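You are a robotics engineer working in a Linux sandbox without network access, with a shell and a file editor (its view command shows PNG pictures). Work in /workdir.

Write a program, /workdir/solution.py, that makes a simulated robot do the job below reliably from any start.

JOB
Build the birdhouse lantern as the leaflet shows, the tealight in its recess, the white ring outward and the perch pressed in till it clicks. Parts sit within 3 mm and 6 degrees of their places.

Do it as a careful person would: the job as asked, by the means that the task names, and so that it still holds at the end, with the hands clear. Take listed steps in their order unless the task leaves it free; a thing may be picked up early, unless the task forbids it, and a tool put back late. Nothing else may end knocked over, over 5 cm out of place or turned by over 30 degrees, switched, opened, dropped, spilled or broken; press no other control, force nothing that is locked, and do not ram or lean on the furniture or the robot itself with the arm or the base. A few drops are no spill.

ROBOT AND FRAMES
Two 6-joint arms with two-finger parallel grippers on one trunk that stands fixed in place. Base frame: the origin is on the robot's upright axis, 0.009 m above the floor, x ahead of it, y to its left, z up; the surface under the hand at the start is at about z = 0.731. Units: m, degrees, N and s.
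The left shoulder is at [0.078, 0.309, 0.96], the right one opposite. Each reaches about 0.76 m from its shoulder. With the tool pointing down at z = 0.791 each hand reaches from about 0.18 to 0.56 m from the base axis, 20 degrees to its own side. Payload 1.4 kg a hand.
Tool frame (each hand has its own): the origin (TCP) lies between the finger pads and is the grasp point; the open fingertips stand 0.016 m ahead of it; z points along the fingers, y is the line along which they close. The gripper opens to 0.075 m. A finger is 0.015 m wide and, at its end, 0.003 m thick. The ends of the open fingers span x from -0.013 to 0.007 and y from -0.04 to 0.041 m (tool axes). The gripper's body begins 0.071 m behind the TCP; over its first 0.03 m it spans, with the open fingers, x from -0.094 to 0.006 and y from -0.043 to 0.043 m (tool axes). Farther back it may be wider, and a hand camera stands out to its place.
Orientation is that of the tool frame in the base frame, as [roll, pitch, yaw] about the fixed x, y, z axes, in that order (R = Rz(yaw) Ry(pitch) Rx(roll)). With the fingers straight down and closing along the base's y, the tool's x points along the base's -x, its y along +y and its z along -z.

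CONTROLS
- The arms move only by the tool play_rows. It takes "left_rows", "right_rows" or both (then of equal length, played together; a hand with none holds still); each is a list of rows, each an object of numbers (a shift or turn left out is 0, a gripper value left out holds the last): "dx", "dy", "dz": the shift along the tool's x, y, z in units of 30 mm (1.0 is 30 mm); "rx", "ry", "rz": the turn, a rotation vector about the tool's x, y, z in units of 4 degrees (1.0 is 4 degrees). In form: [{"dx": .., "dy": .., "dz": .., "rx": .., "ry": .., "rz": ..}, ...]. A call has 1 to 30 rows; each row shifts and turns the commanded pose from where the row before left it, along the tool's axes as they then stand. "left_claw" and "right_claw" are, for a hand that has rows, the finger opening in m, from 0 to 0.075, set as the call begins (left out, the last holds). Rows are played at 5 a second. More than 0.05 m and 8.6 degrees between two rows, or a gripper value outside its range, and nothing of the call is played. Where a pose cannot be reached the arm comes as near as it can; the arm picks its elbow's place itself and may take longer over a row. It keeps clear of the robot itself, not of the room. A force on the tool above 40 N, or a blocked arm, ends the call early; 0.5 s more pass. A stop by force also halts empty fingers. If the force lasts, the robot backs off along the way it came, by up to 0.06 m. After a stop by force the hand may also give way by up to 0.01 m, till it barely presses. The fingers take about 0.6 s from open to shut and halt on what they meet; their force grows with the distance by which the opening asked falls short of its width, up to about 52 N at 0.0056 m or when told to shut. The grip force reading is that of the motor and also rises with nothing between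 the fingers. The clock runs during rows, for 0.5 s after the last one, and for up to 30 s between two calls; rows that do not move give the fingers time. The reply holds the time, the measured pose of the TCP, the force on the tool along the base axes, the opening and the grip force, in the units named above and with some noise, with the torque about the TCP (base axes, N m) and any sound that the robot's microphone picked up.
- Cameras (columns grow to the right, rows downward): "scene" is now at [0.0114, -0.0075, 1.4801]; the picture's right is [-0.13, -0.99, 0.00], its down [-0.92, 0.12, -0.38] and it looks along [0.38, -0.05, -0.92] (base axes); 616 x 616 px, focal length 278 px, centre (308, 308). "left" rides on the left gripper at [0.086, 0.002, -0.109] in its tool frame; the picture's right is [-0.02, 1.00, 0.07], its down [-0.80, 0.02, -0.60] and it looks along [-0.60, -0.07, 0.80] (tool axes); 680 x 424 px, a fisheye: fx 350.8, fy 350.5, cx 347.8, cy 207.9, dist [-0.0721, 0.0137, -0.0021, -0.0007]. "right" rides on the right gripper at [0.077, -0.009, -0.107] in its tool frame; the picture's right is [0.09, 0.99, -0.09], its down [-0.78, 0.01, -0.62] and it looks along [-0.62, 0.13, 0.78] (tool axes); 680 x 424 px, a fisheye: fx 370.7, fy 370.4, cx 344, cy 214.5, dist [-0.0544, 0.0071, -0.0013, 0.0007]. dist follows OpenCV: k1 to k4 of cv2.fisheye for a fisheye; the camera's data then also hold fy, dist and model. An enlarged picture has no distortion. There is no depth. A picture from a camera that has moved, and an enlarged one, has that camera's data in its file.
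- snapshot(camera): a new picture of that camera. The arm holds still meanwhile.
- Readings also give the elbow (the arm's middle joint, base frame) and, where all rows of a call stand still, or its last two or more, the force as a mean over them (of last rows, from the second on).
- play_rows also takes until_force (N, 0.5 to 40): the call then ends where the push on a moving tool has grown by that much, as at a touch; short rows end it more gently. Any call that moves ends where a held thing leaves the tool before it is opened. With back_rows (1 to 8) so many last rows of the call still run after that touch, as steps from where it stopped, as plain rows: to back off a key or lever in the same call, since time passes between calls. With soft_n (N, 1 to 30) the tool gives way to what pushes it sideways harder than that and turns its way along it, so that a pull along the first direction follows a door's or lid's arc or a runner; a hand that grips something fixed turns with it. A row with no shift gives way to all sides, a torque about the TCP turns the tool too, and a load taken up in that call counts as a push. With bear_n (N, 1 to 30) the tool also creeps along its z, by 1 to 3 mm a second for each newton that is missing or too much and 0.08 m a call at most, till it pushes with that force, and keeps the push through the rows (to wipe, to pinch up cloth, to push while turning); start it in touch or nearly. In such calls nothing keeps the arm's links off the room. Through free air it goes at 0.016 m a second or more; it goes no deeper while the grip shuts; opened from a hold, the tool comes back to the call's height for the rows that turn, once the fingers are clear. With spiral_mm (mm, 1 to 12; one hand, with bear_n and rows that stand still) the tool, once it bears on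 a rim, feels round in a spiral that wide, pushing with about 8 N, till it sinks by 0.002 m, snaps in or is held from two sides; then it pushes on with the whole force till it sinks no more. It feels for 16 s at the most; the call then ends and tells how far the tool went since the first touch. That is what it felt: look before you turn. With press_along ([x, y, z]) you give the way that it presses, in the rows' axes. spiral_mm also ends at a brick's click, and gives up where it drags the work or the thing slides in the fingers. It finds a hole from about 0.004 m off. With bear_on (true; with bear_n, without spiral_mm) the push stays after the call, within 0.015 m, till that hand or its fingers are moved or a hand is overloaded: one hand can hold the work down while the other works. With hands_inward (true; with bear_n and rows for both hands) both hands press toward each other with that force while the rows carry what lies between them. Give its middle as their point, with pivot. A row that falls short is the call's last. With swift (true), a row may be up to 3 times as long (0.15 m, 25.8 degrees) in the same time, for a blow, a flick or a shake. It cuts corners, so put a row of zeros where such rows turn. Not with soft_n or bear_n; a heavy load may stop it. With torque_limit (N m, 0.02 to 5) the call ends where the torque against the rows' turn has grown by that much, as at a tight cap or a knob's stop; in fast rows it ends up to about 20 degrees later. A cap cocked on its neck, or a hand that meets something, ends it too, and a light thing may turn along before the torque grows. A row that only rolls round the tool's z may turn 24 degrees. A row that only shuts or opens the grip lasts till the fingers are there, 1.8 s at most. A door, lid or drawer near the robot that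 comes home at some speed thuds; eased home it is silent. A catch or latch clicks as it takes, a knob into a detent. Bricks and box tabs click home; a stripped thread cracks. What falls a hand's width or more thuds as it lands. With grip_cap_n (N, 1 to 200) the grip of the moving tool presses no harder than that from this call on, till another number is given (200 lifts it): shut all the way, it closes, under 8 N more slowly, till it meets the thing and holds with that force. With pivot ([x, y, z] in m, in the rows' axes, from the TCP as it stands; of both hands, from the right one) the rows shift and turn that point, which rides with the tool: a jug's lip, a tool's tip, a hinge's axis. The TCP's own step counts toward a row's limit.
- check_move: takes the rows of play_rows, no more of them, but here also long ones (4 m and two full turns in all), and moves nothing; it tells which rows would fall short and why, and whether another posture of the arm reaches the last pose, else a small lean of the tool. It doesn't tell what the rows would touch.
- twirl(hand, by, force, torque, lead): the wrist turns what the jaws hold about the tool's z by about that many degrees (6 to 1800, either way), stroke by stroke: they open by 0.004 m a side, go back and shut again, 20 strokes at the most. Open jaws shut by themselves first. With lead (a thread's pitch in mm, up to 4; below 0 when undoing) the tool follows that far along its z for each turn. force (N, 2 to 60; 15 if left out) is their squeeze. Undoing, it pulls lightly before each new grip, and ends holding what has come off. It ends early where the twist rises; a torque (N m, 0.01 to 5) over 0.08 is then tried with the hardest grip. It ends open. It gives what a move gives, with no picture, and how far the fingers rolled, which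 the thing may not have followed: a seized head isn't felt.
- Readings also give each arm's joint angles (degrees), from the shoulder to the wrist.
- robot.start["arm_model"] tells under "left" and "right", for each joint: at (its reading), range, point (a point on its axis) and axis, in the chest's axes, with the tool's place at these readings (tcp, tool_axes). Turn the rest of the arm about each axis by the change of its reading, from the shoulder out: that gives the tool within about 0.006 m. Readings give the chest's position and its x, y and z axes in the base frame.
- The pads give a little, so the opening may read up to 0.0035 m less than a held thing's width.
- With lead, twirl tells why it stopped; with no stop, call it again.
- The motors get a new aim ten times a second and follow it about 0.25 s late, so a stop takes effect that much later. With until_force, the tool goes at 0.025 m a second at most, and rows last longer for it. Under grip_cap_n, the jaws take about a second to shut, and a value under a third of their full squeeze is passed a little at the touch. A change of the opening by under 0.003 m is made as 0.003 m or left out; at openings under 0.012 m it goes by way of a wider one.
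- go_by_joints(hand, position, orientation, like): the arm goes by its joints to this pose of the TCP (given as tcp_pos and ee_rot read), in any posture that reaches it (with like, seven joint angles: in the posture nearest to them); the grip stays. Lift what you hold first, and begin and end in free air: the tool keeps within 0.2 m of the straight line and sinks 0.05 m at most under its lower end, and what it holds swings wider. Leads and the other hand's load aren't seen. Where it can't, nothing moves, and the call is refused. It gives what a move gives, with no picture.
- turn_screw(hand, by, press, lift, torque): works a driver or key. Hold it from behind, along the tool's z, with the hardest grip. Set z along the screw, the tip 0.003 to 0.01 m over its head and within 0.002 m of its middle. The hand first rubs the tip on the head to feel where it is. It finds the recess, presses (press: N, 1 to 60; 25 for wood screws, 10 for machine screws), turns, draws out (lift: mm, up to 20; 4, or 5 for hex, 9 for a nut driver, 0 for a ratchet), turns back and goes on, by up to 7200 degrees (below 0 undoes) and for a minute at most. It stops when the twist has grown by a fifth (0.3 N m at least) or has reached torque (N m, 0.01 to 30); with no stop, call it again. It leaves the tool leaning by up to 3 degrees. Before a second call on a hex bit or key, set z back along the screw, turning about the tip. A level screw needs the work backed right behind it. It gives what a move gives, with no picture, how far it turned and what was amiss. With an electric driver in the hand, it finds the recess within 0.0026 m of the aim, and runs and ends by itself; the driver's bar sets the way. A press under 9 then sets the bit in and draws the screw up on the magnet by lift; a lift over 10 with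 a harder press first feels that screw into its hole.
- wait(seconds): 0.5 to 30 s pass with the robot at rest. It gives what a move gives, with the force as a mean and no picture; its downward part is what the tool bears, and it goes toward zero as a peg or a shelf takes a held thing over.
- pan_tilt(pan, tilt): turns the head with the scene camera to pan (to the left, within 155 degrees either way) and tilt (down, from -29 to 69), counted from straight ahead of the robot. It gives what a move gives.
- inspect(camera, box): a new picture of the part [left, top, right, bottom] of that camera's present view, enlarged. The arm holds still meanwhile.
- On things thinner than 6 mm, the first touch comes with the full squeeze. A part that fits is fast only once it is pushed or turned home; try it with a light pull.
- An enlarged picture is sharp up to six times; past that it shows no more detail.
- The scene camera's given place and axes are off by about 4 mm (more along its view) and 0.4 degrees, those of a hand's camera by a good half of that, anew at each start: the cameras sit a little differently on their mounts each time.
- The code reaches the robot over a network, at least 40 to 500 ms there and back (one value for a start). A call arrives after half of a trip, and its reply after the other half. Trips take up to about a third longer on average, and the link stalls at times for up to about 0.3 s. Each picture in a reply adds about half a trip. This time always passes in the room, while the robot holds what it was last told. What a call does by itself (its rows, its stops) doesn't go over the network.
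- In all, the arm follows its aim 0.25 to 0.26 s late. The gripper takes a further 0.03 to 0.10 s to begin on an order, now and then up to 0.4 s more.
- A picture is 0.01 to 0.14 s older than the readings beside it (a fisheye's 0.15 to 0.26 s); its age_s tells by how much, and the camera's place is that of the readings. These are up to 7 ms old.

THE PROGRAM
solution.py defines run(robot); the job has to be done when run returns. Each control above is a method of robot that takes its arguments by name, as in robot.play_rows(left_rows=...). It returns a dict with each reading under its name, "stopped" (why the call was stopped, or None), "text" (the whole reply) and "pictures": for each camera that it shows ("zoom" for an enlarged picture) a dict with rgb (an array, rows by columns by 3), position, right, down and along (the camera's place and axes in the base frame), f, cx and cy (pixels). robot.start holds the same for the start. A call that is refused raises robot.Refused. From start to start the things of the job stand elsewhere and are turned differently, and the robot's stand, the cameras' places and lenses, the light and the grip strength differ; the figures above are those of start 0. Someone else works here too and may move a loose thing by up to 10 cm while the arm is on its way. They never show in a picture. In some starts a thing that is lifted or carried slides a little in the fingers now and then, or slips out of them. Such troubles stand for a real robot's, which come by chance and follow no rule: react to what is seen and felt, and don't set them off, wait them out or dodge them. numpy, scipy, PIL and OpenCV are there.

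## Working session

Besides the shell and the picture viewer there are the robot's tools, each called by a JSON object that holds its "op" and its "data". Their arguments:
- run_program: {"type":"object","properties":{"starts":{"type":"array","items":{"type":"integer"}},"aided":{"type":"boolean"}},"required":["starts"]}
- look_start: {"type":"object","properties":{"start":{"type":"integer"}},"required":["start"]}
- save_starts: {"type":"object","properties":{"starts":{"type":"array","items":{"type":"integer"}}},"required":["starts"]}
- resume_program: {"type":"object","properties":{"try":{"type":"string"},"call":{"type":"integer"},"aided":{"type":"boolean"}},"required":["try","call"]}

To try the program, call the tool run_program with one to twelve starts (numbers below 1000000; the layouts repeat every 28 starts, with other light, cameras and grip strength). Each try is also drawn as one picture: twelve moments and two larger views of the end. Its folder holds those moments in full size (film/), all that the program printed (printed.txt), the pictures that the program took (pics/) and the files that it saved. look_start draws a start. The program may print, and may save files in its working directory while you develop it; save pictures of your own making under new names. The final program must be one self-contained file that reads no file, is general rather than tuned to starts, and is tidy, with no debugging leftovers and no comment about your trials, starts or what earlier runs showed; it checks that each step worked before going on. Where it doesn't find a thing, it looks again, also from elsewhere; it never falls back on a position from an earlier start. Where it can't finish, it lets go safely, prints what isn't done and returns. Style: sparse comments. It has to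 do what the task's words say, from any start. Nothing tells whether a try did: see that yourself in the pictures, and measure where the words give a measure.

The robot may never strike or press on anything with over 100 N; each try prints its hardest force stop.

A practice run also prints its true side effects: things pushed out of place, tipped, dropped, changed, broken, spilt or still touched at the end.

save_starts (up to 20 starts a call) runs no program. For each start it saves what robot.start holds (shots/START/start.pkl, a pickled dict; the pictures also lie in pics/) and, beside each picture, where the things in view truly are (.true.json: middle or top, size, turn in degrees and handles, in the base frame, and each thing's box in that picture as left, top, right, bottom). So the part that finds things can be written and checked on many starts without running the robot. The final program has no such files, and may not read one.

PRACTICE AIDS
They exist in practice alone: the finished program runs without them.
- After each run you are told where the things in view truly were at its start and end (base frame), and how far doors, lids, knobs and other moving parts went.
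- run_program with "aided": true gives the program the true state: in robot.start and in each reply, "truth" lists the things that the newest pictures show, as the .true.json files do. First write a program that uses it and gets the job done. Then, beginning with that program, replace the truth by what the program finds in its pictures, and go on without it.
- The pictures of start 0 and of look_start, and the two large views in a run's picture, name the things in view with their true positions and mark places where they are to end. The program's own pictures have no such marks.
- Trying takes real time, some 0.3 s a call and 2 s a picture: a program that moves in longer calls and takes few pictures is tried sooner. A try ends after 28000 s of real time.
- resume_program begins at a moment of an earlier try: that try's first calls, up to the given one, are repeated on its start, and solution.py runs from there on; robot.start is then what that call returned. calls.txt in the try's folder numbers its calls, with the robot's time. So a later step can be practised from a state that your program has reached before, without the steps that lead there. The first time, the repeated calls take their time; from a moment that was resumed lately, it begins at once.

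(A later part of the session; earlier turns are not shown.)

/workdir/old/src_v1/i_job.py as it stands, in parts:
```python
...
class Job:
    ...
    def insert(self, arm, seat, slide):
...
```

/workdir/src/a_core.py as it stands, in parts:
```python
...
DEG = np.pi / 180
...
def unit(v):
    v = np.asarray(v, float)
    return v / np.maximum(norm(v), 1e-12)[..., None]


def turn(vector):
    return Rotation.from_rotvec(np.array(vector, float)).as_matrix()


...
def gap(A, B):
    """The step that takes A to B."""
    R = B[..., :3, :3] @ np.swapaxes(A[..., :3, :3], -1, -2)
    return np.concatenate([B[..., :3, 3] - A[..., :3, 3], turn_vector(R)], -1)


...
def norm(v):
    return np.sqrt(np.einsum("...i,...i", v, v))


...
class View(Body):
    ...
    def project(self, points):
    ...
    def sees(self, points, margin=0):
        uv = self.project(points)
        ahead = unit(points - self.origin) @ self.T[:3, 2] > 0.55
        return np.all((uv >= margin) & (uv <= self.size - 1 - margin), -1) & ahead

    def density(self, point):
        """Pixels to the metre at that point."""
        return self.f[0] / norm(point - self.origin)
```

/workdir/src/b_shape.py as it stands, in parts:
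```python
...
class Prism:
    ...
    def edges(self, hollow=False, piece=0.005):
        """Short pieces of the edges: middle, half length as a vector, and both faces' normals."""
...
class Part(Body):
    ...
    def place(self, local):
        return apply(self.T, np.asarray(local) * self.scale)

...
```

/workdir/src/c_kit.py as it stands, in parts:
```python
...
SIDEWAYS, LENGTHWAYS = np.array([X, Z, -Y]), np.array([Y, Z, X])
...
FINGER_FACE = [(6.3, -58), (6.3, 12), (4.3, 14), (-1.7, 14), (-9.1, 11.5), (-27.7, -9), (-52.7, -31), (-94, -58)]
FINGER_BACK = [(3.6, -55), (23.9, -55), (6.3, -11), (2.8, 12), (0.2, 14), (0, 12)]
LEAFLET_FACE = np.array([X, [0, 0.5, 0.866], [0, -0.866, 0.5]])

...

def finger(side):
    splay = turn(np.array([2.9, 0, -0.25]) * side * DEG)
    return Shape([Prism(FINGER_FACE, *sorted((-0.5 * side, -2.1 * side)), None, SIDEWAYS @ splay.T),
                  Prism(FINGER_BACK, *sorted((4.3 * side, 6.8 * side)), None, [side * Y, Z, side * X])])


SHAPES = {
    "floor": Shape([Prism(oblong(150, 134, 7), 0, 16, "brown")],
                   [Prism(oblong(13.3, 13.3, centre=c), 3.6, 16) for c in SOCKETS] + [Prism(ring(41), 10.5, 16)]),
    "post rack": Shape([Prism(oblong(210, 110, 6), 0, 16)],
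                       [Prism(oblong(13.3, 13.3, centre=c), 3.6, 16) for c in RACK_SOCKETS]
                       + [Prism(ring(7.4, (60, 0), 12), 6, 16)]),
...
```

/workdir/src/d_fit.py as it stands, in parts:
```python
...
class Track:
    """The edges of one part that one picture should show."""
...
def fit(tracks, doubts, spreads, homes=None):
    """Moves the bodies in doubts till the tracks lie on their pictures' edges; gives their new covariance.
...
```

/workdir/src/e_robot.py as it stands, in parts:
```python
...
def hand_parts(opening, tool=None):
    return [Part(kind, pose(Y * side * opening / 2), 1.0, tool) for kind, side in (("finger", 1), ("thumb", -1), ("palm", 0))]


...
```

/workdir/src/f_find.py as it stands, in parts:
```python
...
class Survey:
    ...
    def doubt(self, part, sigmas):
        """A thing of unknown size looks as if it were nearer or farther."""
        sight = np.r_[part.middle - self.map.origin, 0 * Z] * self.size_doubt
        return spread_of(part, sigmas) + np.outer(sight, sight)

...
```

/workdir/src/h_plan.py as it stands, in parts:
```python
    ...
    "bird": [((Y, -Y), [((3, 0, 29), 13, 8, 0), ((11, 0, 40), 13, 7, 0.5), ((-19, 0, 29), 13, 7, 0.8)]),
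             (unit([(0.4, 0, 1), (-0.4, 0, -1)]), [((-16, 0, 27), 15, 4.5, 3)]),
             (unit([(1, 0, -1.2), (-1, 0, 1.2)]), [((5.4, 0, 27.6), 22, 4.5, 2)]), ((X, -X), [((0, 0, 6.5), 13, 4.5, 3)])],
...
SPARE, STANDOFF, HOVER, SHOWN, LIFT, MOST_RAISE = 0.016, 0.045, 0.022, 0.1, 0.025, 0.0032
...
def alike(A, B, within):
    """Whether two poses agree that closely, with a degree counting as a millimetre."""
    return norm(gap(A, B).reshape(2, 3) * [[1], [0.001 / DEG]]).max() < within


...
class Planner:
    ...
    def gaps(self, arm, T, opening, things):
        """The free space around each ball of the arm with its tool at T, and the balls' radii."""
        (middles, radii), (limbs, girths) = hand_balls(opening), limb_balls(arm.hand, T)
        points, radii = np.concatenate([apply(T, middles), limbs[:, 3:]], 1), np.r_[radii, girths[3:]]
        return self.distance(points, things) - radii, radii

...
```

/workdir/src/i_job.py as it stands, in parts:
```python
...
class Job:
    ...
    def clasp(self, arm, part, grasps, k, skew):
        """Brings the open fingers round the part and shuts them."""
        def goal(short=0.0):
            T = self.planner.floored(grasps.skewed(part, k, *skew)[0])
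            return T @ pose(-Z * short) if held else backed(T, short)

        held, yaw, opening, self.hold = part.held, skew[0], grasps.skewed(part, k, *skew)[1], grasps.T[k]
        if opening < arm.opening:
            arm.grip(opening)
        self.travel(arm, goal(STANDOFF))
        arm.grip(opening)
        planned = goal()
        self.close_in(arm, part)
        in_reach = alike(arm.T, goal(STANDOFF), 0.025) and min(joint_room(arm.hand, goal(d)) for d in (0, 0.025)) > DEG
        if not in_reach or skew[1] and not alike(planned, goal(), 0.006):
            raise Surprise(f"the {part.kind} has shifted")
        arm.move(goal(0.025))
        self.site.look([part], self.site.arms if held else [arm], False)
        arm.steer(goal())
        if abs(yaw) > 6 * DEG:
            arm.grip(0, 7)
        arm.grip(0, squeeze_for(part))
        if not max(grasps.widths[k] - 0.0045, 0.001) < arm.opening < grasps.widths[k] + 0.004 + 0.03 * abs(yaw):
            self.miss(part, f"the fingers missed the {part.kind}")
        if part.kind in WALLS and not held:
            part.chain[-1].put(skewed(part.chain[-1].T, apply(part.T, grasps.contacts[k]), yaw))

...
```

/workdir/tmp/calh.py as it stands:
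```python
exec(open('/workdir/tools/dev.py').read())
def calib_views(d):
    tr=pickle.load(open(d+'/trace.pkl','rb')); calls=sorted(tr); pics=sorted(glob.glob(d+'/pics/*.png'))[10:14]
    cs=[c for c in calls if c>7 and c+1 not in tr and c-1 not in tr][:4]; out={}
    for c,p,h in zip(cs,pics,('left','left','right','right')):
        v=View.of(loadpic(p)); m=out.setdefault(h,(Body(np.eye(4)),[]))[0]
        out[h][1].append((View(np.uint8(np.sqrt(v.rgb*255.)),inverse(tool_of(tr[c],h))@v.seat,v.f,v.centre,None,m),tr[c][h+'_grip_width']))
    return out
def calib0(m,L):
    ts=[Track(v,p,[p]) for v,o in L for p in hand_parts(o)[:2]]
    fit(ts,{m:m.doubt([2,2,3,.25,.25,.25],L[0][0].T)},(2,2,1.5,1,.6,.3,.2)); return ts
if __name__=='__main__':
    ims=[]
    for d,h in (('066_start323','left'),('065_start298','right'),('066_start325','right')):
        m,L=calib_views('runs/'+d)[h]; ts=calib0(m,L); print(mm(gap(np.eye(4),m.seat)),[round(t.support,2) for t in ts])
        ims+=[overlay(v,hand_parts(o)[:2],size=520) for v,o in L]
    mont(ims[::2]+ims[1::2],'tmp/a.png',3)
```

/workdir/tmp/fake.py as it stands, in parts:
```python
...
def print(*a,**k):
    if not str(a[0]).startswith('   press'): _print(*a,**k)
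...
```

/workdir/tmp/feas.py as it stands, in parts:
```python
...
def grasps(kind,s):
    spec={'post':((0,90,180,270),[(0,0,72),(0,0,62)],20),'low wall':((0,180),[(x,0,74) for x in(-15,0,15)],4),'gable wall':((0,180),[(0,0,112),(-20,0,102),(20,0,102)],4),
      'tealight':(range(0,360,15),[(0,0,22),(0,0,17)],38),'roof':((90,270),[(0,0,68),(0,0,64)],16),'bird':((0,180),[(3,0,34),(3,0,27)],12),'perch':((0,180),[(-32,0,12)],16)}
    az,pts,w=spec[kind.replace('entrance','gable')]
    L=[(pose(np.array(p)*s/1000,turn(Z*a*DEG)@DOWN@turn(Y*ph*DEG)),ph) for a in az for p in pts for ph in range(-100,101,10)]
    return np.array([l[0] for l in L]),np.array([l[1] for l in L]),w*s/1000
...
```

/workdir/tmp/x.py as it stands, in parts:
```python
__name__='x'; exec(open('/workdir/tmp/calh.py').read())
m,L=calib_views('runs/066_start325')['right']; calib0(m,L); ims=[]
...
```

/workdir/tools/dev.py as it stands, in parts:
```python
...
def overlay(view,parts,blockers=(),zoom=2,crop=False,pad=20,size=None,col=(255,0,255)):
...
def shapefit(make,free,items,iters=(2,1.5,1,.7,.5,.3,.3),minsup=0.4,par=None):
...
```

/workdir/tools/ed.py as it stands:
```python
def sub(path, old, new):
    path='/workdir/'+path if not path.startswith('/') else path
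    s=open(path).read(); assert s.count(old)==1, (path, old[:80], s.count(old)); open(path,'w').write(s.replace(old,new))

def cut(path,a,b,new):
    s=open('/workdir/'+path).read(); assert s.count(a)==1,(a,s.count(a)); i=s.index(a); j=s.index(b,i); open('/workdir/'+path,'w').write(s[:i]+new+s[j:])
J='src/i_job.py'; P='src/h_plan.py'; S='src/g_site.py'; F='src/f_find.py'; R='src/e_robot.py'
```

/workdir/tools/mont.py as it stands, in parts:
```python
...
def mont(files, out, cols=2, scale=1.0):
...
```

```bash
cd /workdir && python3 tmp/calh.py && cat src/b_shape.py | sed -n 1,110p; ls runs | wc -l; ls runs | tail -50 | tr '\n' ' '
```

```text
[3.0 1.1 -4.9 | 0.0 -0.1 0.1] [np.float64(0.59), np.float64(0.4), np.float64(0.39), np.float64(0.37)]
[0.9 -2.8 -5.5 | 0.1 -0.1 -0.2] [np.float64(0.41), np.float64(0.6), np.float64(0.36), np.float64(0.36)]
[-1.2 -1.2 0.3 | -0.0 0.0 0.1] [np.float64(0.41), np.float64(0.54), np.float64(0.31), np.float64(0.32)]


# ---------------------------------------------------------------- solids

def oblong(a, b, radius=0.0, centre=(0, 0)):
    signs = np.array([(1, 1), (-1, 1), (-1, -1), (1, -1)])
    arc = np.linspace(0, np.pi / 2, 5 if radius else 1)
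    return np.array([sign * (np.array([a, b]) / 2 - radius) + centre
                     + radius * np.array([np.cos(t + k * np.pi / 2), np.sin(t + k * np.pi / 2)])
                     for k, sign in enumerate(signs) for t in arc])


def ring(diameter, centre=(0, 0), sides=24):
    t = np.arange(sides) * 2 * np.pi / sides
    return np.c_[np.cos(t), np.sin(t)] * diameter / 2 + centre


class Prism:
    """An outline (mm, anticlockwise) drawn out from low to high along the third of its axes."""

    def __init__(self, outline, low, high, colour=None, axes=np.eye(3)):
        self.outline, self.axes, self.colour = np.asarray(outline, float) / 1000, np.asarray(axes, float), colour
        self.low = np.r_[self.outline.min(0), low / 1000]
        self.high = np.r_[self.outline.max(0), high / 1000]
        self.cell = max((self.high - self.low)[:2].max() / 700, 5e-5)
        cells = (self.outline - self.low[:2]) / self.cell + 2
        mask = np.zeros(np.ceil(cells.max(0)[::-1] + 3).astype(int), np.uint8)
        cv2.fillPoly(mask, [np.round(cells * 16).astype(np.int32)], 1, shift=4)
        inner, outer = (cv2.distanceTransform(m, cv2.DIST_L2, 5) for m in (mask, 1 - mask))
        self.field = np.where(mask, 1 - inner, outer) * np.float32(self.cell)
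        self.slender = mask.mean() < 0.2

    def distance(self, points, endless=False):
        p = points @ self.axes.T
        near = np.clip(p[..., :2], self.low[:2], self.high[:2])
        i = ((near - self.low[:2]) / self.cell + 2.5).astype(int)
        flat, beyond = self.field[i[..., 1], i[..., 0]], norm(p[..., :2] - near)
        flat = np.where(beyond > 0, np.hypot(np.maximum(flat, 0), beyond), flat)
        along = np.maximum(self.low[2] - p[..., 2], p[..., 2] - self.high[2]) - endless
        return np.minimum(np.maximum(flat, along), 0) + np.hypot(np.maximum(flat, 0), np.maximum(along, 0))

    def chords(self, start, step):
        """Where the lines start + t * step enter and leave the prism's box, for t in 0..1."""
        o, d = start @ self.axes.T, step @ self.axes.T
        d = np.where(abs(d) < 1e-9, 1e-9, d)
        a, b = (self.low - o) / d, (self.high - o) / d
        return np.maximum(np.minimum(a, b).max(-1), 0), np.minimum(np.maximum(a, b).min(-1), 1)

    def edges(self, hollow=False, piece=0.005):
        """Short pieces of the edges: middle, half length as a vector, and both faces' normals."""
        corners = np.c_[self.outline, np.zeros(len(self.outline))]
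        sides = np.roll(corners, -1, 0) - corners
        normals = unit(np.cross(sides, Z)) * (-1 if hollow else 1)
        lines = []
        for k, (p, side, n) in enumerate(zip(corners, sides, normals)):
            lines += [(p + Z * self.low[2], side, n, -Z), (p + Z * self.high[2], side, n, Z),
                      (p + Z * self.low[2], Z * (self.high[2] - self.low[2]), n, normals[k - 1])]
        pieces = []
        for p, side, a, b in lines:
            count = max(1, round(norm(side) / piece))
            pieces += [(p + side * (k + 0.5) / count, side / count / 2, a, b) for k in range(count)]
        return np.array(pieces) @ self.axes


class Shape:
    """Prisms joined together, less those that are cut out of them."""

    def __init__(self, solids, cuts=()):
        self.solids, self.cuts = solids, cuts
        groups = [p.edges() for p in solids] + [p.edges(hollow=True) for p in cuts]
        colours = np.repeat([str(p.colour) for p in (*solids, *cuts)], [len(g) for g in groups])
        edges = np.concatenate(groups)
        keep = abs(self.distance(edges[:, 0])) < 4e-4
        self.edges, self.colours = edges[keep], colours[keep]
        ends = np.concatenate([self.edges[:, 0] + sign * self.edges[:, 1] for sign in (1, -1)])
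        self.low, self.high = ends.min(0), ends.max(0)
        self.corners = np.array(list(itertools.product(*zip(self.low, self.high))))
        self.points = ends[np.unique(np.round(ends / 0.008), axis=0, return_index=True)[1]]

    def bulk(self):
        """Points on the edges and throughout the space between them."""
        lattice = grid(*(np.arange(low + 0.002, high, 0.018) for low, high in zip(self.low, self.high)))
        return np.r_[self.points, lattice[Delaunay(self.edges[:, 0]).find_simplex(lattice) >= 0]]

    def distance(self, points):
        d = np.min([p.distance(points) for p in self.solids], 0)
        return np.max([d] + [-p.distance(points, p.low[2] == self.solids[0].low[2]) for p in self.cuts], 0)

    def hides(self, points, eye):
        hidden = np.zeros(len(points), bool)
        for prism in self.solids:
            enter, leave = prism.chords(points, eye - points)
            k = np.flatnonzero((leave > enter) & ~hidden)
            if len(k):
                t = enter[k, None] + (leave - enter)[k, None] * np.linspace(0.02, 0.98, 42 if prism.slender else 14)
                probes = points[k, None] + t[..., None] * (eye - points)[k, None]
                hidden[k] = self.distance(probes).min(1) < -2.5e-4
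        return hidden


class Part(Body):
    """A thing in the room. Its shape has the nominal size, which scale turns into the real one."""

    def __init__(self, kind, seat, scale=1.0, parent=None):
        super().__init__(seat, parent)
        self.kind, self.shape, self.scale = kind, SHAPES[kind], scale
        self.home, self.lodged, self.haunts, self.signs = None, seat, [], np.zeros(3)
        self.lost = self.askew = False

146
055_start17 056_start13 057_start39 057_start54 058_start41 059_start60 059_start61 059_start63 059_start69 059_start75 059_start78 059_start81 060_start58 060_start62 060_start66 060_start71 060_start73 060_start74 060_start82 061_start71 062_start202 062_start206 062_start207 062_start211 062_start213 062_start214 062_start217 063_start211 063_start213 063_start230 063_start239 063_start242 063_start245 063_start248 064_start242 065_start258 065_start267 065_start270 065_start273 065_start276 065_start295 065_start298 066_start314 066_start319 066_start323 066_start325 066_start326 066_start329 066_start332 067_start323 
```

View /workdir/tmp/a.png

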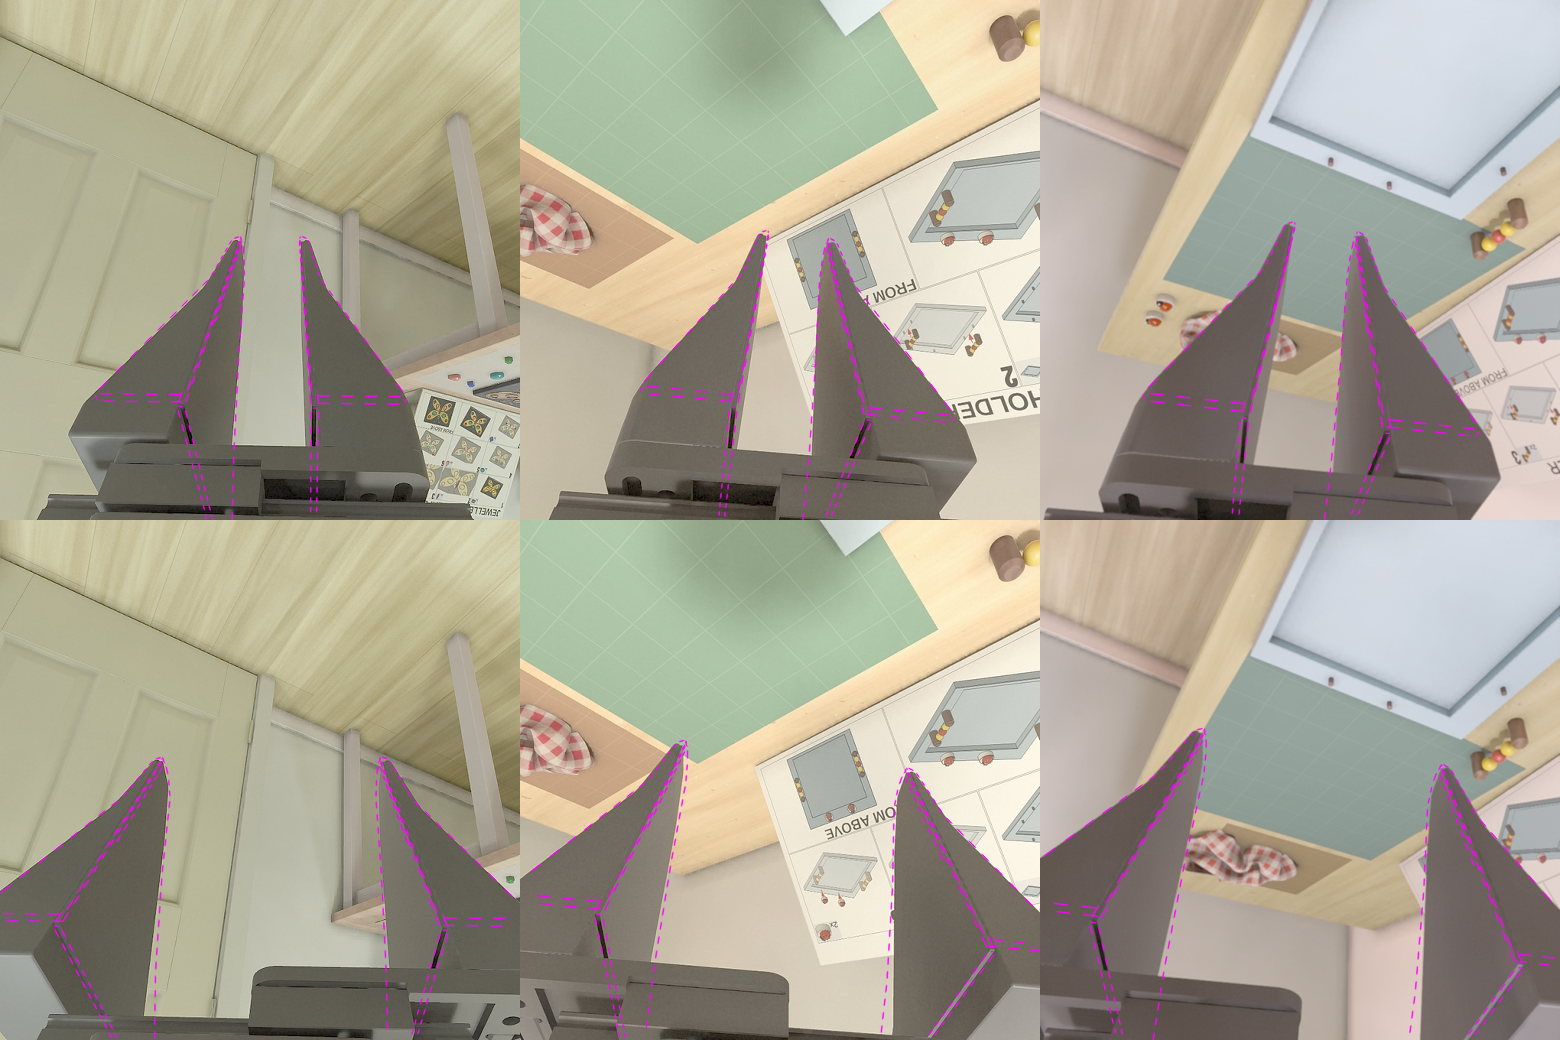

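```bash
cd /workdir && cat > tmp/calf.py <<'E'
exec(open('/workdir/tmp/calh.py').read().split("if __name__")[0])
class Wire:
    def __init__(self,pts,counts):
        pts=np.array(pts,float)/1000; E=[]
        for a,b,n in zip(pts,pts[1:],counts):
            E+=[(a+(b-a)*(k+.5)/n,(b-a)/n/2,unit(np.array([.6,0,-.8])),unit(np.array([-.6,0.3,.8]))) for k in range(n)]
        self.edges=np.array(E); self.colours=np.array(['None']*len(E)); self.low,self.high=pts.min(0),pts.max(0)
        self.corners=np.array(list(itertools.product(*zip(self.low,self.high))))
    def hides(self,p,e): return np.zeros(len(p),bool)
def make(y0=21.,y1=6.3,z1=-11.,y2=2.8,z2=14.,y3=1.2,z3=16.,y4=-.5,x4=0.,x5=-9.,y5=-.5,x6=-25.,y6=0.,x7=-50.,y7=1.,xb=6.3,xc=6.3,a5=0.,a7=0.,a0=0.,a2=0.):
    def w(s): return Wire([(xb,s*y0+a0,-48),(xc,s*y1+a2,z1),(6.3,s*y2+a2,z2),(4,s*y3+a2,z3),(x4,s*y4+a2,z3),(x5,s*y5+a5,13),(x6,s*y6+(a5+a7)/2,-8),(x7,s*y7+a7,-30)],[8,7,1,1,3,6,5])
    return {'finger':w(1),'thumb':w(-1)}
if __name__=='__main__':
    items=[];names=[]
    for d in sorted(glob.glob('runs/06[02356]_start*')):
        try: C=calib_views(d)
        except Exception as e: print(d,e); continue
        for h,(m,L) in C.items():
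            if len(L)<2 or not (L[0][1]<.03 and L[1][1]>.07): continue
            calib0(m,L); g=m.seat; m.seat=np.eye(4)
            items.append(([(v,p,[]) for v,o in L for p in hand_parts(o)[:2]],{m:m.doubt([2,2,3,.25,.25,.25],L[0][0].T)})); names.append((d[5:],h,g,L))
    print(len(items))
    par,sups=shapefit(make,'',items,iters=(2,2,1.5,1.5,1,1,.7,.7,.5,.5,.3,.3,.2,.2))
    pickle.dump(par,open('tmp/calpar.pkl','wb'))
    G=[]
    for (d,h,g,L),(_,D),s in zip(names,items,sups):
        m,=D; G.append(np.r_[gap(L[0][0].seat,g@L[0][0].seat),gap(L[0][0].seat,m.seat@L[0][0].seat)])
    G=np.array(G)*np.tile(np.repeat([1000,1/DEG],3),2)
    for k in (0,1): print('mean',G[k::2].mean(0),'\nsd',G[k::2].std(0))
    print('diff sd',(G[:,:6]-G[:,6:]).std(0))
    ims=[]
    for i in (-10,-15,-7):
        ims+=[overlay(items[i][0][k][0],[items[i][0][k][1],items[i][0][k+1][1]],size=520) for k in (0,2)]
    mont(ims[::2]+ims[1::2],'tmp/a.png',3)
E
time python3 tmp/calf.py
```

```text
70
y0=22.14(0.13) y1=7.71(0.06) z1=-13.07(0.29) y2=1.77(0.06) z2=18.76(0.38) y3=0.05(0.11) z3=14.40(0.32) y4=0.03(0.08) x4=-1.88(1.35) x5=-6.25(0.33) y5=-0.10(0.04) x6=-24.84(0.33) y6=0.45(0.04) x7=-45.16(0.39) y7=2.00(0.05) xb=6.43(0.15) xc=6.19(0.16) a5=0.50(0.24) a7=0.51(0.24) a0=0.50(0.24) a2=0.50(0.24) [0.97 0.98 0.99 0.98 0.97 0.98 0.98 0.98 0.98 0.98 0.98 0.98 0.99 0.98 0.97 0.98 0.98 0.98 0.98 0.97 0.97 0.97 0.98 0.98 0.99 0.98 0.98 0.99 0.98 0.97 0.98 0.98 0.97 0.98 0.98 0.97 0.97 0.98 0.98
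 0.97 0.99 0.98 0.98 0.98 0.98 0.99 0.98 0.98 0.99 0.97 0.99 0.95 0.98 0.98 0.98 0.98 0.99 0.98 0.98 0.98 0.98 0.98 0.99 0.98 0.98 0.98 0.99 0.97 0.99 0.98]
mean [ 0.5871 -0.4405 -1.6666 -0.0894  0.0528  0.0605  0.0695 -0.0785  0.8726 -0.0074  0.0061 -0.028 ] 
sd [1.7878 1.3576 1.5186 0.1302 0.0999 0.1145 1.7779 1.3239 1.8026 0.1196 0.0764 0.1395]
mean [ 0.3756 -0.8093 -3.0651  0.0477  0.0396 -0.0976  0.1815 -0.0514 -1.2367  0.0082 -0.0316  0.0091] 
sd [1.659  1.0527 1.6064 0.1637 0.1037 0.1161 1.7294 1.0573 2.3139 0.1338 0.054  0.1165]
diff sd [0.7527 0.3055 1.5404 0.1412 0.096  0.126 ]
real	0m13.402s
user	0m12.599s
sys	0m0.683s
```

View /workdir/tmp/a.png

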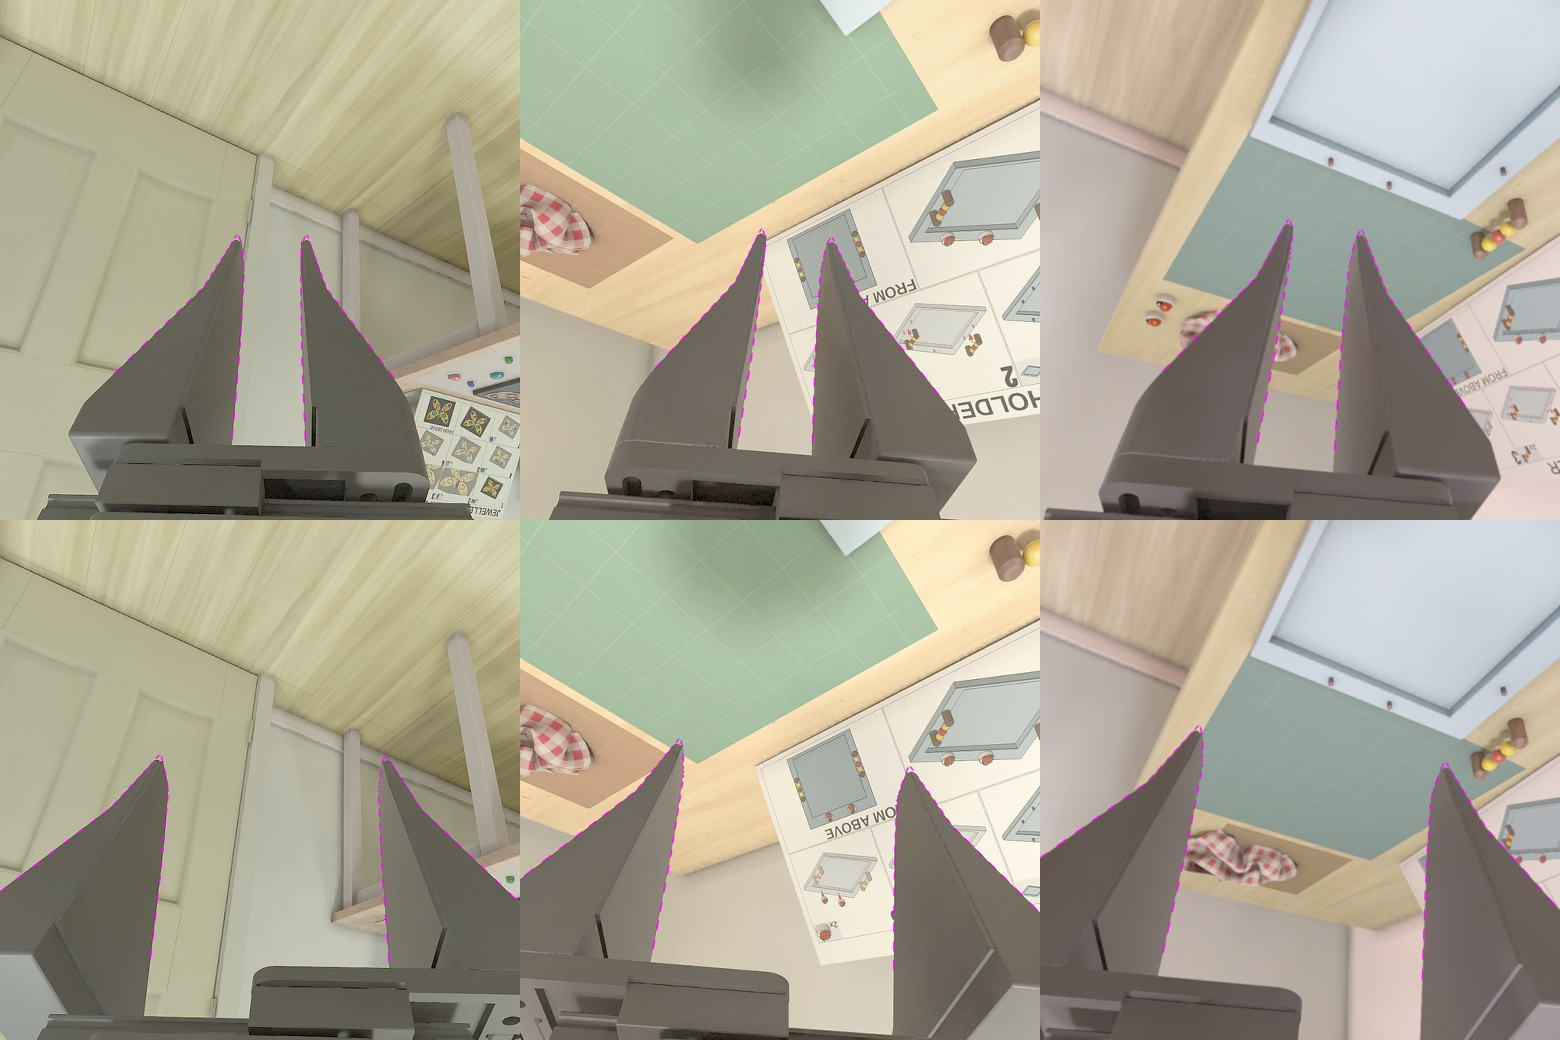

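```bash
cd /workdir && cat > tmp/calg.py <<'E'
exec(open('/workdir/tmp/calf.py').read().split("def make(")[0])
def make(y0=22.1,y1=7.7,z1=-13.,y2=2.6,z2=14.5,y3=1.2,z3=16.,y4=0.,x4=5.,x5=-6.3,y5=-.1,x6=-24.8,y6=0.45,x7=-45.2,y7=2.,xb=6.3,x3=5.5):
    def w(s): return Wire([(xb,s*y0,-48),(xb,s*y1,z1),(xb,s*y2,z2),(x3,s*y3,z3),(x4,s*y4,z3),(x5,s*y5,13),(x6,s*y6,-8),(x7,s*y7,-30)],[8,6,1,1,2,6,6])
    return {'finger':w(1),'thumb':w(-1)}
items=[];names=[]
for d in sorted(glob.glob('runs/06[02356]_start*')):
    for h,(m,L) in calib_views(d).items():
        items.append(([(v,p,[]) for v,o in L for p in hand_parts(o)[:2]],{m:m.doubt([2,2,3,.25,.25,.25],L[0][0].T)})); names.append((d[5:],h,L))
par,sups=shapefit(make,'y0 y1 z1 y2 x3 x4 y4 x5 y5 x6 y6 x7 y7 xb',items,iters=(2,2,1.5,1.5,1,1,.7,.7,.5,.5,.3,.3,.2,.2))
G=np.array([np.r_[gap(L[0][0].seat,list(D)[0].seat@L[0][0].seat)*np.repeat([1000,1/DEG],3),L[0][1]*1000,L[1][1]*1000] for (d,h,L),(_,D) in zip(names,items)])
for k in (0,1): print('mean',G[k::2].mean(0),'\nsd',G[k::2].std(0))
print(np.corrcoef(G.T)[[0,2]].round(2))
print(G[-14:].round(2))
ims=[]
for i in (-10,-15,-7):
    for v,p,_ in items[i][0]:
        tip=p.place((0,0,.012)); uv=v.project(tip); r=int(.009*v.density(tip)); im=overlay(v,[p],zoom=4); u,w=(uv*4).astype(int)
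        ims.append(cv2.resize(im[w-4*r:w+4*r,u-4*r:u+4*r],(250,250),interpolation=cv2.INTER_AREA))
mont(ims,'tmp/a.png',6)
E
python3 tmp/calg.py | cut -c1-330
```

```text
y0=22.34(0.08) y1=7.59(0.06) z1=-12.79(0.23) y2=2.71(0.05) x3=5.17(0.34) x4=4.37(0.34) y4=0.31(0.06) x5=-6.00(0.37) y5=-0.17(0.04) x6=-25.12(0.38) y6=0.49(0.04) x7=-45.17(0.41) y7=1.97(0.05) xb=6.24(0.27) [1.   1.   1.   1.   0.99 0.99 1.   1.   1.   1.   1.   1.   1.   1.   0.99 1.   1.   1.   1.   0.99 1.   0.99 1.   1.   1.  
 1.   1.   1.   1.   1.   1.   1.   1.   1.   1.   0.99 0.99 0.97 1.   1.   1.   1.   1.   1.   1.   1.   1.   0.99 1.   1.   1.   1.   1.   1.   1.   1.  ]
mean [-0.013  -0.5435  1.0044  0.0017  0.0256 -0.0155 19.9714 74.8857] 
sd [1.7769 1.3292 1.8074 0.119  0.0829 0.1399 0.2924 0.2016]
mean [ 0.1007 -0.5597 -1.1047  0.0052 -0.0114  0.0092 19.9886 74.9286] 
sd [1.7269 1.0684 2.3159 0.1333 0.0675 0.1164 0.2572 0.1255]
[[ 1.    0.1  -0.56  0.2   0.19 -0.05  0.04  0.35]
 [-0.56 -0.25  1.   -0.05  0.27  0.02 -0.1  -0.14]]
[[-3.23 -2.67  2.75 -0.07 -0.08  0.01 20.3  74.5 ]
 [ 2.28 -1.08 -1.6   0.13  0.02 -0.   20.   75.1 ]
 [-1.24  0.64 -1.13 -0.22  0.01  0.14 19.8  75.  ]
 [-1.75 -0.    0.03  0.03 -0.08 -0.11 19.6  75.  ]
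 [ 2.25  0.97 -1.76  0.19  0.03 -0.07 20.2  74.6 ]
 [ 2.73  0.51 -7.22 -0.08  0.04 -0.   19.8  75.  ]
 [-0.32 -0.39  3.08 -0.11 -0.02 -0.28 20.4  75.  ]
 [-2.13 -1.12  3.3  -0.15  0.07  0.12 19.5  74.8 ]
 [-0.59 -3.4   3.54 -0.03 -0.01  0.05 20.   75.1 ]
 [-0.03 -0.92 -2.09 -0.02  0.05  0.05 20.   74.8 ]
 [-0.31 -1.31 -0.61 -0.06 -0.1  -0.11 19.8  75.  ]
 [-0.9  -0.26 -1.34 -0.24 -0.    0.07 20.   74.7 ]
 [ 0.01 -0.35  0.35 -0.21 -0.07 -0.06 20.2  74.9 ]
 [-1.81  0.27 -2.75  0.08  0.   -0.06 19.8  74.9 ]]
```

View /workdir/tmp/a.png

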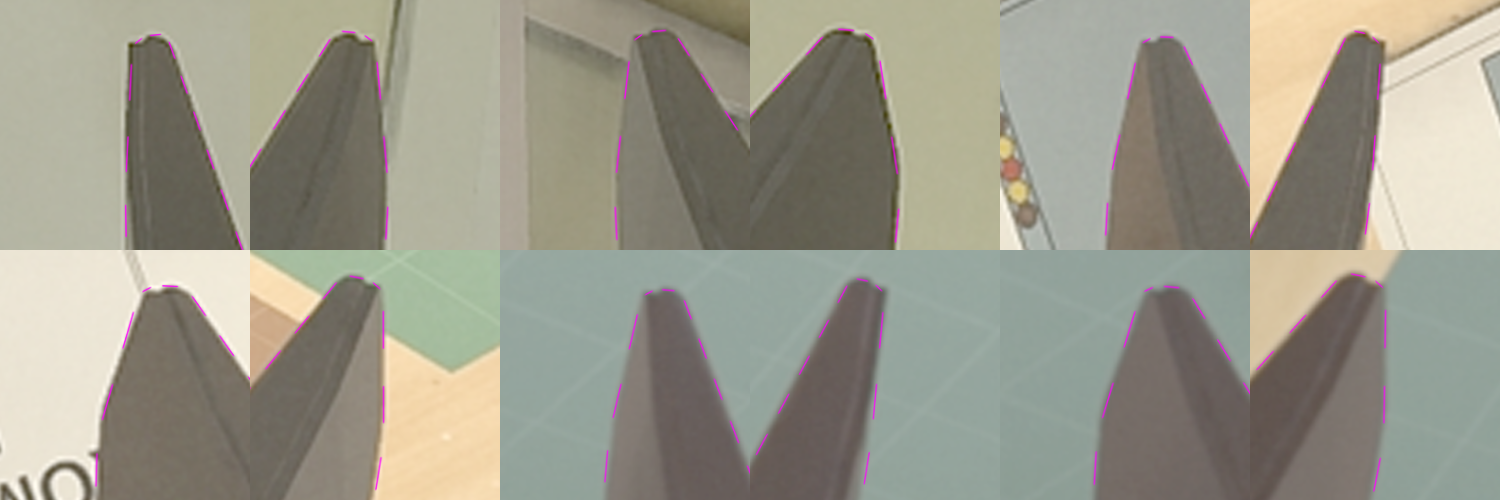

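```bash
cd /workdir && cp -r src old/src_v12 && sed -i "s/,tr\[c\]\[h+'_grip_width'\]))/,0.02 if tr[c][h+'_grip_width']<.04 else .075))/" tmp/calh.py && python3 tmp/calg.py | cut -c1-230 | head -6
cat > tmp/e.py <<'E'
import sys; sys.path.insert(0,'/workdir/tools')
from ed import *
sub('src/b_shape.py','''class Prism:
''','''def pieces_of(lines, length=0.005):
    """Cuts edges into short pieces: middle, half length as a vector, and both faces' normals."""
    return np.array([(start + side * (k + 0.5) / count, side / count / 2, a, b) for start, side, a, b in lines
                     for count in [max(1, round(norm(side) / length))] for k in range(count)])


class Prism:
''')
sub('src/b_shape.py','''    def edges(self, hollow=False, piece=0.005):
        """Short pieces of the edges: middle, half length as a vector, and both faces' normals."""
''','''    def edges(self, hollow=False):
''')
cut('src/b_shape.py','''        pieces = []
''','''

class Shape''','''        return pieces_of(lines) @ self.axes
''')
E
python3 tmp/e.py; grep -n "FINGER_FACE\|FINGER_BACK\|\"finger\"\|hand_parts\|\.edges(" src/*.py | cut -c1-170
```

```text
y0=22.36(0.08) y1=7.60(0.06) z1=-12.77(0.23) y2=2.72(0.05) x3=5.17(0.33) x4=4.30(0.35) y4=0.31(0.06) x5=-6.08(0.37) y5=-0.18(0.04) x6=-25.25(0.38) y6=0.50(0.04) x7=-45.26(0.41) y7=1.98(0.05) xb=6.19(0.27) [0.99 0.99 1.   1.   0.98
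 1.   1.   0.99 1.   1.   1.   1.   0.97 1.   0.99 0.98 1.   0.88 1.   1.   1.   1.   1.   1.   0.99 0.97 1.   0.99 0.98 0.99 1.   1.   0.99 0.99 1.   1.  ]
mean [ 0.0633 -0.5277  0.853   0.0022  0.0231 -0.0145 20.     75.    ] 
sd [1.7139 1.3264 1.8275 0.1204 0.0747 0.142  0.     0.    ]
mean [ 0.1287 -0.5692 -1.1919  0.0058 -0.0106  0.0086 20.     75.    ] 
sd [1.6819 1.0572 2.3127 0.1313 0.0681 0.1159 0.     0.    ]
src/b_shape.py:71:        groups = [p.edges() for p in solids] + [p.edges(hollow=True) for p in cuts]
src/c_kit.py:18:FINGER_FACE = [(6.3, -58), (6.3, 12), (4.3, 14), (-1.7, 14), (-9.1, 11.5), (-27.7, -9), (-52.7, -31), (-94, -58)]
src/c_kit.py:19:FINGER_BACK = [(3.6, -55), (23.9, -55), (6.3, -11), (2.8, 12), (0.2, 14), (0, 12)]
src/c_kit.py:39:    return Shape([Prism(FINGER_FACE, *sorted((-0.5 * side, -2.1 * side)), None, SIDEWAYS @ splay.T),
src/c_kit.py:40:                  Prism(FINGER_BACK, *sorted((4.3 * side, 6.8 * side)), None, [side * Y, Z, side * X])])
src/c_kit.py:65:    "finger": finger(1),
src/e_robot.py:27:def hand_parts(opening, tool=None):
src/e_robot.py:28:    return [Part(kind, pose(Y * side * opening / 2), 1.0, tool) for kind, side in (("finger", 1), ("thumb", -1), ("palm", 0))]
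src/e_robot.py:159:        for part in hand_parts(self.opening, self):
src/e_robot.py:166:        return np.min([limbs] + [part.distance(points) for part in hand_parts(self.opening, self)], 0)
src/g_site.py:93:            tracks += [Track(view, part, [part]) for part in hand_parts(arm.opening, arm)[:2]]
src/h_plan.py:82:            gaps = [part.distance(points - side * half, 0.06) for part, side in zip(hand_parts(0), (1, -1, 0))]
numpy/lib/_function_base_impl.py:3065: RuntimeWarning: invalid value encountered in divide
  c /= stddev[:, None]
numpy/lib/_function_base_impl.py:3066: RuntimeWarning: invalid value encountered in divide
  c /= stddev[None, :]
```

```bash
cd /workdir && cat > tmp/e.py <<'E'
import sys; sys.path.insert(0,'/workdir/tools')
from ed import *
K='src/c_kit.py'
cut(K,'FINGER_FACE = [','LEAFLET_FACE = ','''FINGER_FACE = [(6.3, -58), (6.3, 14.5), (4.8, 16), (-3, 16), (-9.1, 11.5), (-27.7, -9), (-52.7, -31), (-94, -58)]
FINGER_BACK = [(3.6, -55), (24.5, -55), (7.4, -13), (2.7, 14.5), (0.2, 16), (0, 14.5)]
FINGER_OUTLINE = [(6.2, 22.35, -48), (6.2, 7.6, -12.8), (6.2, 2.7, 14.5), (5.15, 1.2, 16), (4.3, 0.3, 16), (-6.1, -0.2, 13),
                  (-25.25, 0.5, -8), (-45.25, 2, -30)]
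''')
cut(K,'def finger(side):','''

SHAPES''','''def finger(side):
    """For its edges, a finger has only the outline that its hand's camera sees."""
    splay, outline = turn(np.array([2.9, 0, -0.25]) * side * DEG), np.array(FINGER_OUTLINE) * (1, side, 1) / 1000
    shape = Shape([Prism(FINGER_FACE, *sorted((-0.5 * side, -2.1 * side)), None, SIDEWAYS @ splay.T),
                   Prism(FINGER_BACK, *sorted((4.3 * side, 6.8 * side)), None, [side * Y, Z, side * X])])
    shape.edges = pieces_of((a, b - a, X, -X) for a, b in itertools.pairwise(outline))
    return shape
''')
sub(S,'tracks += [Track(view, part, [part]) for part in hand_parts(arm.opening, arm)[:2]]','tracks += [Track(view, part) for part in hand_parts(opening, arm)[:2]]')
sub(J,'''        if not in_reach or skew[1] and not alike(planned, goal(), 0.006):
''','''        clashing = held and self.planner.gaps(arm, goal()[None], opening, [arm.other])[0].min() < 0.001
        if clashing or not in_reach or skew[1] and not alike(planned, goal(), 0.006):
''')
sub(J,'''        if not max(grasps.widths[k] - 0.0045, 0.001) < arm.opening < grasps.widths[k] + 0.004 + 0.03 * abs(yaw):
''','''        narrowest = 0.003 if part.kind == "bird" else max(grasps.widths[k] - 0.0045, 0.001)
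        if not narrowest < arm.opening < grasps.widths[k] + 0.004 + 0.03 * abs(yaw):
''')
cut(P,'''             (unit([(0.4, 0, 1), (-0.4, 0, -1)])''','''}
SPARE''','''             *((unit([axis, np.negative(axis)]), [(contact, width, 9, cost), (contact, width, 4.5, cost + 2)])
               for axis, contact, width, cost in (((0.4, 0, 1), (-16, 0, 27), 15, 3), ((1, 0, -1.2), (5.4, 0, 27.6), 22, 2),
                                                  (X, (0, 0, 6.5), 13, 3)))],
''')
E
python3 tmp/e.py; cat > tmp/calt.py <<'E'
exec(open('/workdir/tmp/calh.py').read().split("if __name__")[0])
G=[]
for d in sorted(glob.glob('runs/0[456]*_start*')):
    try: C=calib_views(d)
    except Exception as e: continue
    for h,(m,L) in C.items():
        if len(L)<2 or L[0][1]>.03 or L[1][1]<.07: continue
        ts=[Track(v,p) for v,o in L for p in hand_parts(o)[:2]]
        fit(ts,{m:m.doubt([2,2,3,.25,.25,.25],L[0][0].T)},(2,2,1.5,1,.6,.3,.2))
        s=min(t.support for t in ts); G.append(gap(L[0][0].seat,m.seat@L[0][0].seat)*np.repeat([1000,1/DEG],3))
        if s<.9: print(d,h,[round(t.support,2) for t in ts],G[-1].round(2))
print(len(G),np.mean(G,0),np.std(G,0))
E
python3 tmp/calt.py; cat exp/drops.py; cat tools/fake.sh; cat tools/sum.sh; wc tmp/fake.py exp/hook.py
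```

```text
runs/040_start11 left [np.float64(0.98), np.float64(0.82), np.float64(1.0), np.float64(1.0)] [-0.89  0.71 -0.09  0.2  -0.24 -0.03]
runs/040_start11 right [np.float64(0.87), np.float64(1.0), np.float64(1.0), np.float64(1.0)] [ 3.52  0.44 -3.63 -0.01  0.01  0.18]
runs/040_start9 left [np.float64(0.82), np.float64(0.94), np.float64(1.0), np.float64(0.99)] [-2.24 -1.38  3.62 -0.36  0.17 -0.05]
runs/040_start9 right [np.float64(0.89), np.float64(1.0), np.float64(0.93), np.float64(1.0)] [-0.29 -1.23  2.54  0.03 -0.11  0.27]
runs/041_start20 right [np.float64(0.8), np.float64(1.0), np.float64(0.96), np.float64(0.84)] [-1.5  -0.8   1.85 -0.18  0.18 -0.19]
runs/041_start3 right [np.float64(0.98), np.float64(0.88), np.float64(1.0), np.float64(1.0)] [ 0.27 -1.4   2.92 -0.18  0.08 -0.36]
runs/042_start11 left [np.float64(0.87), np.float64(0.68), np.float64(0.98), np.float64(1.0)] [-1.12  0.19 -0.36  0.07 -0.19 -0.21]
runs/042_start11 right [np.float64(1.0), np.float64(0.75), np.float64(1.0), np.float64(1.0)] [ 3.26 -0.84 -3.5  -0.23  0.02 -0.3 ]
runs/042_start5 left [np.float64(0.67), np.float64(0.96), np.float64(1.0), np.float64(0.92)] [2.52 1.12 1.49 0.18 0.03 0.3 ]
runs/047_start35 left [np.float64(0.34), np.float64(0.06), 0.0, 0.0] [ 0.35 -0.82  0.57  0.08  0.04  0.04]
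runs/047_start35 right [0.0, 0.0, 0.0, 0.0] [0. 0. 0. 0. 0. 0.]
runs/047_start40 left [np.float64(0.73), np.float64(0.98), np.float64(1.0), np.float64(0.99)] [-0.9  -1.15  0.35  0.21 -0.05 -0.21]
runs/047_start54 right [np.float64(0.28), np.float64(1.0), np.float64(1.0), np.float64(1.0)] [-0.14  0.04 -3.21 -0.14 -0.11  0.16]
runs/052_start17 right [np.float64(0.93), np.float64(0.74), np.float64(1.0), np.float64(1.0)] [-2.16 -0.57 -0.7   0.06  0.02  0.02]
runs/053_start54 right [np.float64(1.0), np.float64(0.82), np.float64(1.0), np.float64(1.0)] [ 0.02 -0.35 -2.89 -0.15 -0.13 -0.13]
runs/057_start54 right [np.float64(0.87), np.float64(1.0), np.float64(1.0), np.float64(1.0)] [-0.09 -0.33 -3.13 -0.13 -0.12 -0.14]
runs/059_start69 right [np.float64(1.0), np.float64(0.52), np.float64(0.98), np.float64(1.0)] [ 1.61 -0.4  -4.68  0.18 -0.04  0.44]
runs/059_start78 left [np.float64(0.76), np.float64(0.91), np.float64(1.0), np.float64(0.92)] [ 5.65  0.16 -3.19  0.12  0.24 -0.3 ]
runs/060_start66 right [np.float64(0.75), np.float64(0.99), np.float64(0.99), np.float64(0.98)] [-0.19 -2.46 -0.82 -0.12  0.09 -0.13]
runs/060_start73 left [np.float64(1.0), np.float64(0.8), np.float64(0.96), np.float64(1.0)] [-2.89  0.84  3.8   0.13  0.03  0.17]
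runs/062_start202 left [np.float64(0.99), np.float64(0.86), np.float64(0.96), np.float64(0.98)] [ 2.31  2.12 -0.56 -0.14  0.13  0.13]
runs/063_start213 left [np.float64(0.79), np.float64(1.0), np.float64(0.94), np.float64(1.0)] [ 0.95 -0.83  2.69  0.17  0.14  0.26]
runs/063_start239 left [np.float64(0.86), np.float64(1.0), np.float64(1.0), np.float64(1.0)] [ 1.61 -0.55  1.78  0.07  0.09  0.26]
runs/065_start270 left [np.float64(0.86), np.float64(0.94), np.float64(0.97), np.float64(1.0)] [-1.66 -2.23  1.08  0.01 -0.02  0.12]
runs/065_start276 right [np.float64(0.64), np.float64(1.0), np.float64(1.0), np.float64(0.92)] [ 3.97 -1.06 -4.19  0.21 -0.13  0.4 ]
runs/066_start319 right [np.float64(0.88), np.float64(0.98), np.float64(0.98), np.float64(1.0)] [-1.66 -0.05  0.22  0.04 -0.12 -0.14]
152 [ 0.1764 -0.3033 -0.3552  0.0133 -0.0122  0.0044] [1.9371 1.2314 2.2382 0.1297 0.0869 0.1481]

# practice of recoveries: lets go of a part half way along a carry
DROPS={11:['low wall','bird'],17:['post','roof'],25:['entrance wall','bird'],26:['tealight','gable wall'],4:['post','low wall'],5:['tealight','perch','bird']}
def which(robot):
    key=lambda s:np.r_[s['left_tcp_pos'][:2],s['right_tcp_pos'][:2],s['head pan, tilt'][0]/100]
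    return int(np.argmin([norm(key(robot.start)-key(pickle.load(open(f'/workdir/shots/{n}/start.pkl','rb')))) for n in range(28)]))
def inject(todo):
    def travel(s,arm,T,old=Job.travel):
        if arm.load and arm.load.kind in todo:
            todo.remove(arm.load.kind); path=s.planner.route(arm,T); arm.play(path[:len(path)//2+1])
            print('DROP c%d'%LOG['calls'],arm.load.kind,(arm.load.middle*1000).round())
            load,arm.load=arm.load,None; arm.grip(arm.opening+0.008); arm.grip(0); arm.load=load; arm.play([arm.aim])
        old(s,arm,T)
    Job.travel=travel
def run(robot,old=run):
    inject(list(DROPS.get(which(robot),[]))); old(robot)
#!/bin/bash
cd /workdir; python3 tmp/fake.py $(seq 0 13) "$@" > tmp/o1 2>&1 & python3 tmp/fake.py $(seq 14 27) "$@" > tmp/o2 2>&1; wait; cat tmp/o1 tmp/o2
#!/bin/bash
# sum.sh <start|folder>... : only plans, setbacks, stops
for s in "$@"; do d=$(ls -d /workdir/runs/*_start$s /workdir/runs/$s 2>/dev/null | tail -1); echo "== $(basename $d)"
python3 - $d/log.txt <<'PY'
import sys,re
out=[];L=0;reach=0
for l in open(sys.argv[1]):
    l=l.rstrip()
    if m:=re.match(r' L(\d+)',l): L=int(m[1])
    elif m:=re.match(r'PLAN c(\d+) t\d+ cpu\d+ (...).*? ([\d.]+) (l|r)\w+ (\[\[.*\]\]) pitch (\S+) (\S+) skew (\S+) slide (\S+)',l):
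        out.append('|L%d %s%s %s%s%s'%(L+1,m[2],m[3],m[4],'>'*m[5].count('], ['),(' sk'+m[8] if m[8]!='0/0' else '')+'_'*('RELAY' in l)))
    elif 'out of reach :' in l:
        j=re.search(r'joint (\d)',l); t='J'+(j[1] if j else '?')
        if out[-1]!=t: out.append(t)
    elif l.startswith('  !'):
        l=re.sub(r'stops so far: \d+, the hardest at \d+ N','',l); t=re.sub(r'stopped in row \d+ \(\w+ hand\): the force on the tool changed by.*got','',l).strip()
        if len(t)>7: out.append(t[:90])
    elif l.startswith(('   miss','   press','  grip','  view','front')): pass
    else: out.append(('@L%d '%L if l.startswith(('Setback','TROUBLE')) else '')+l.strip()[:110])
print(' '.join(out))
PY
done
   63   308  4681 tmp/fake.py
   99   469  7702 exp/hook.py
  162   777 12383 total
```

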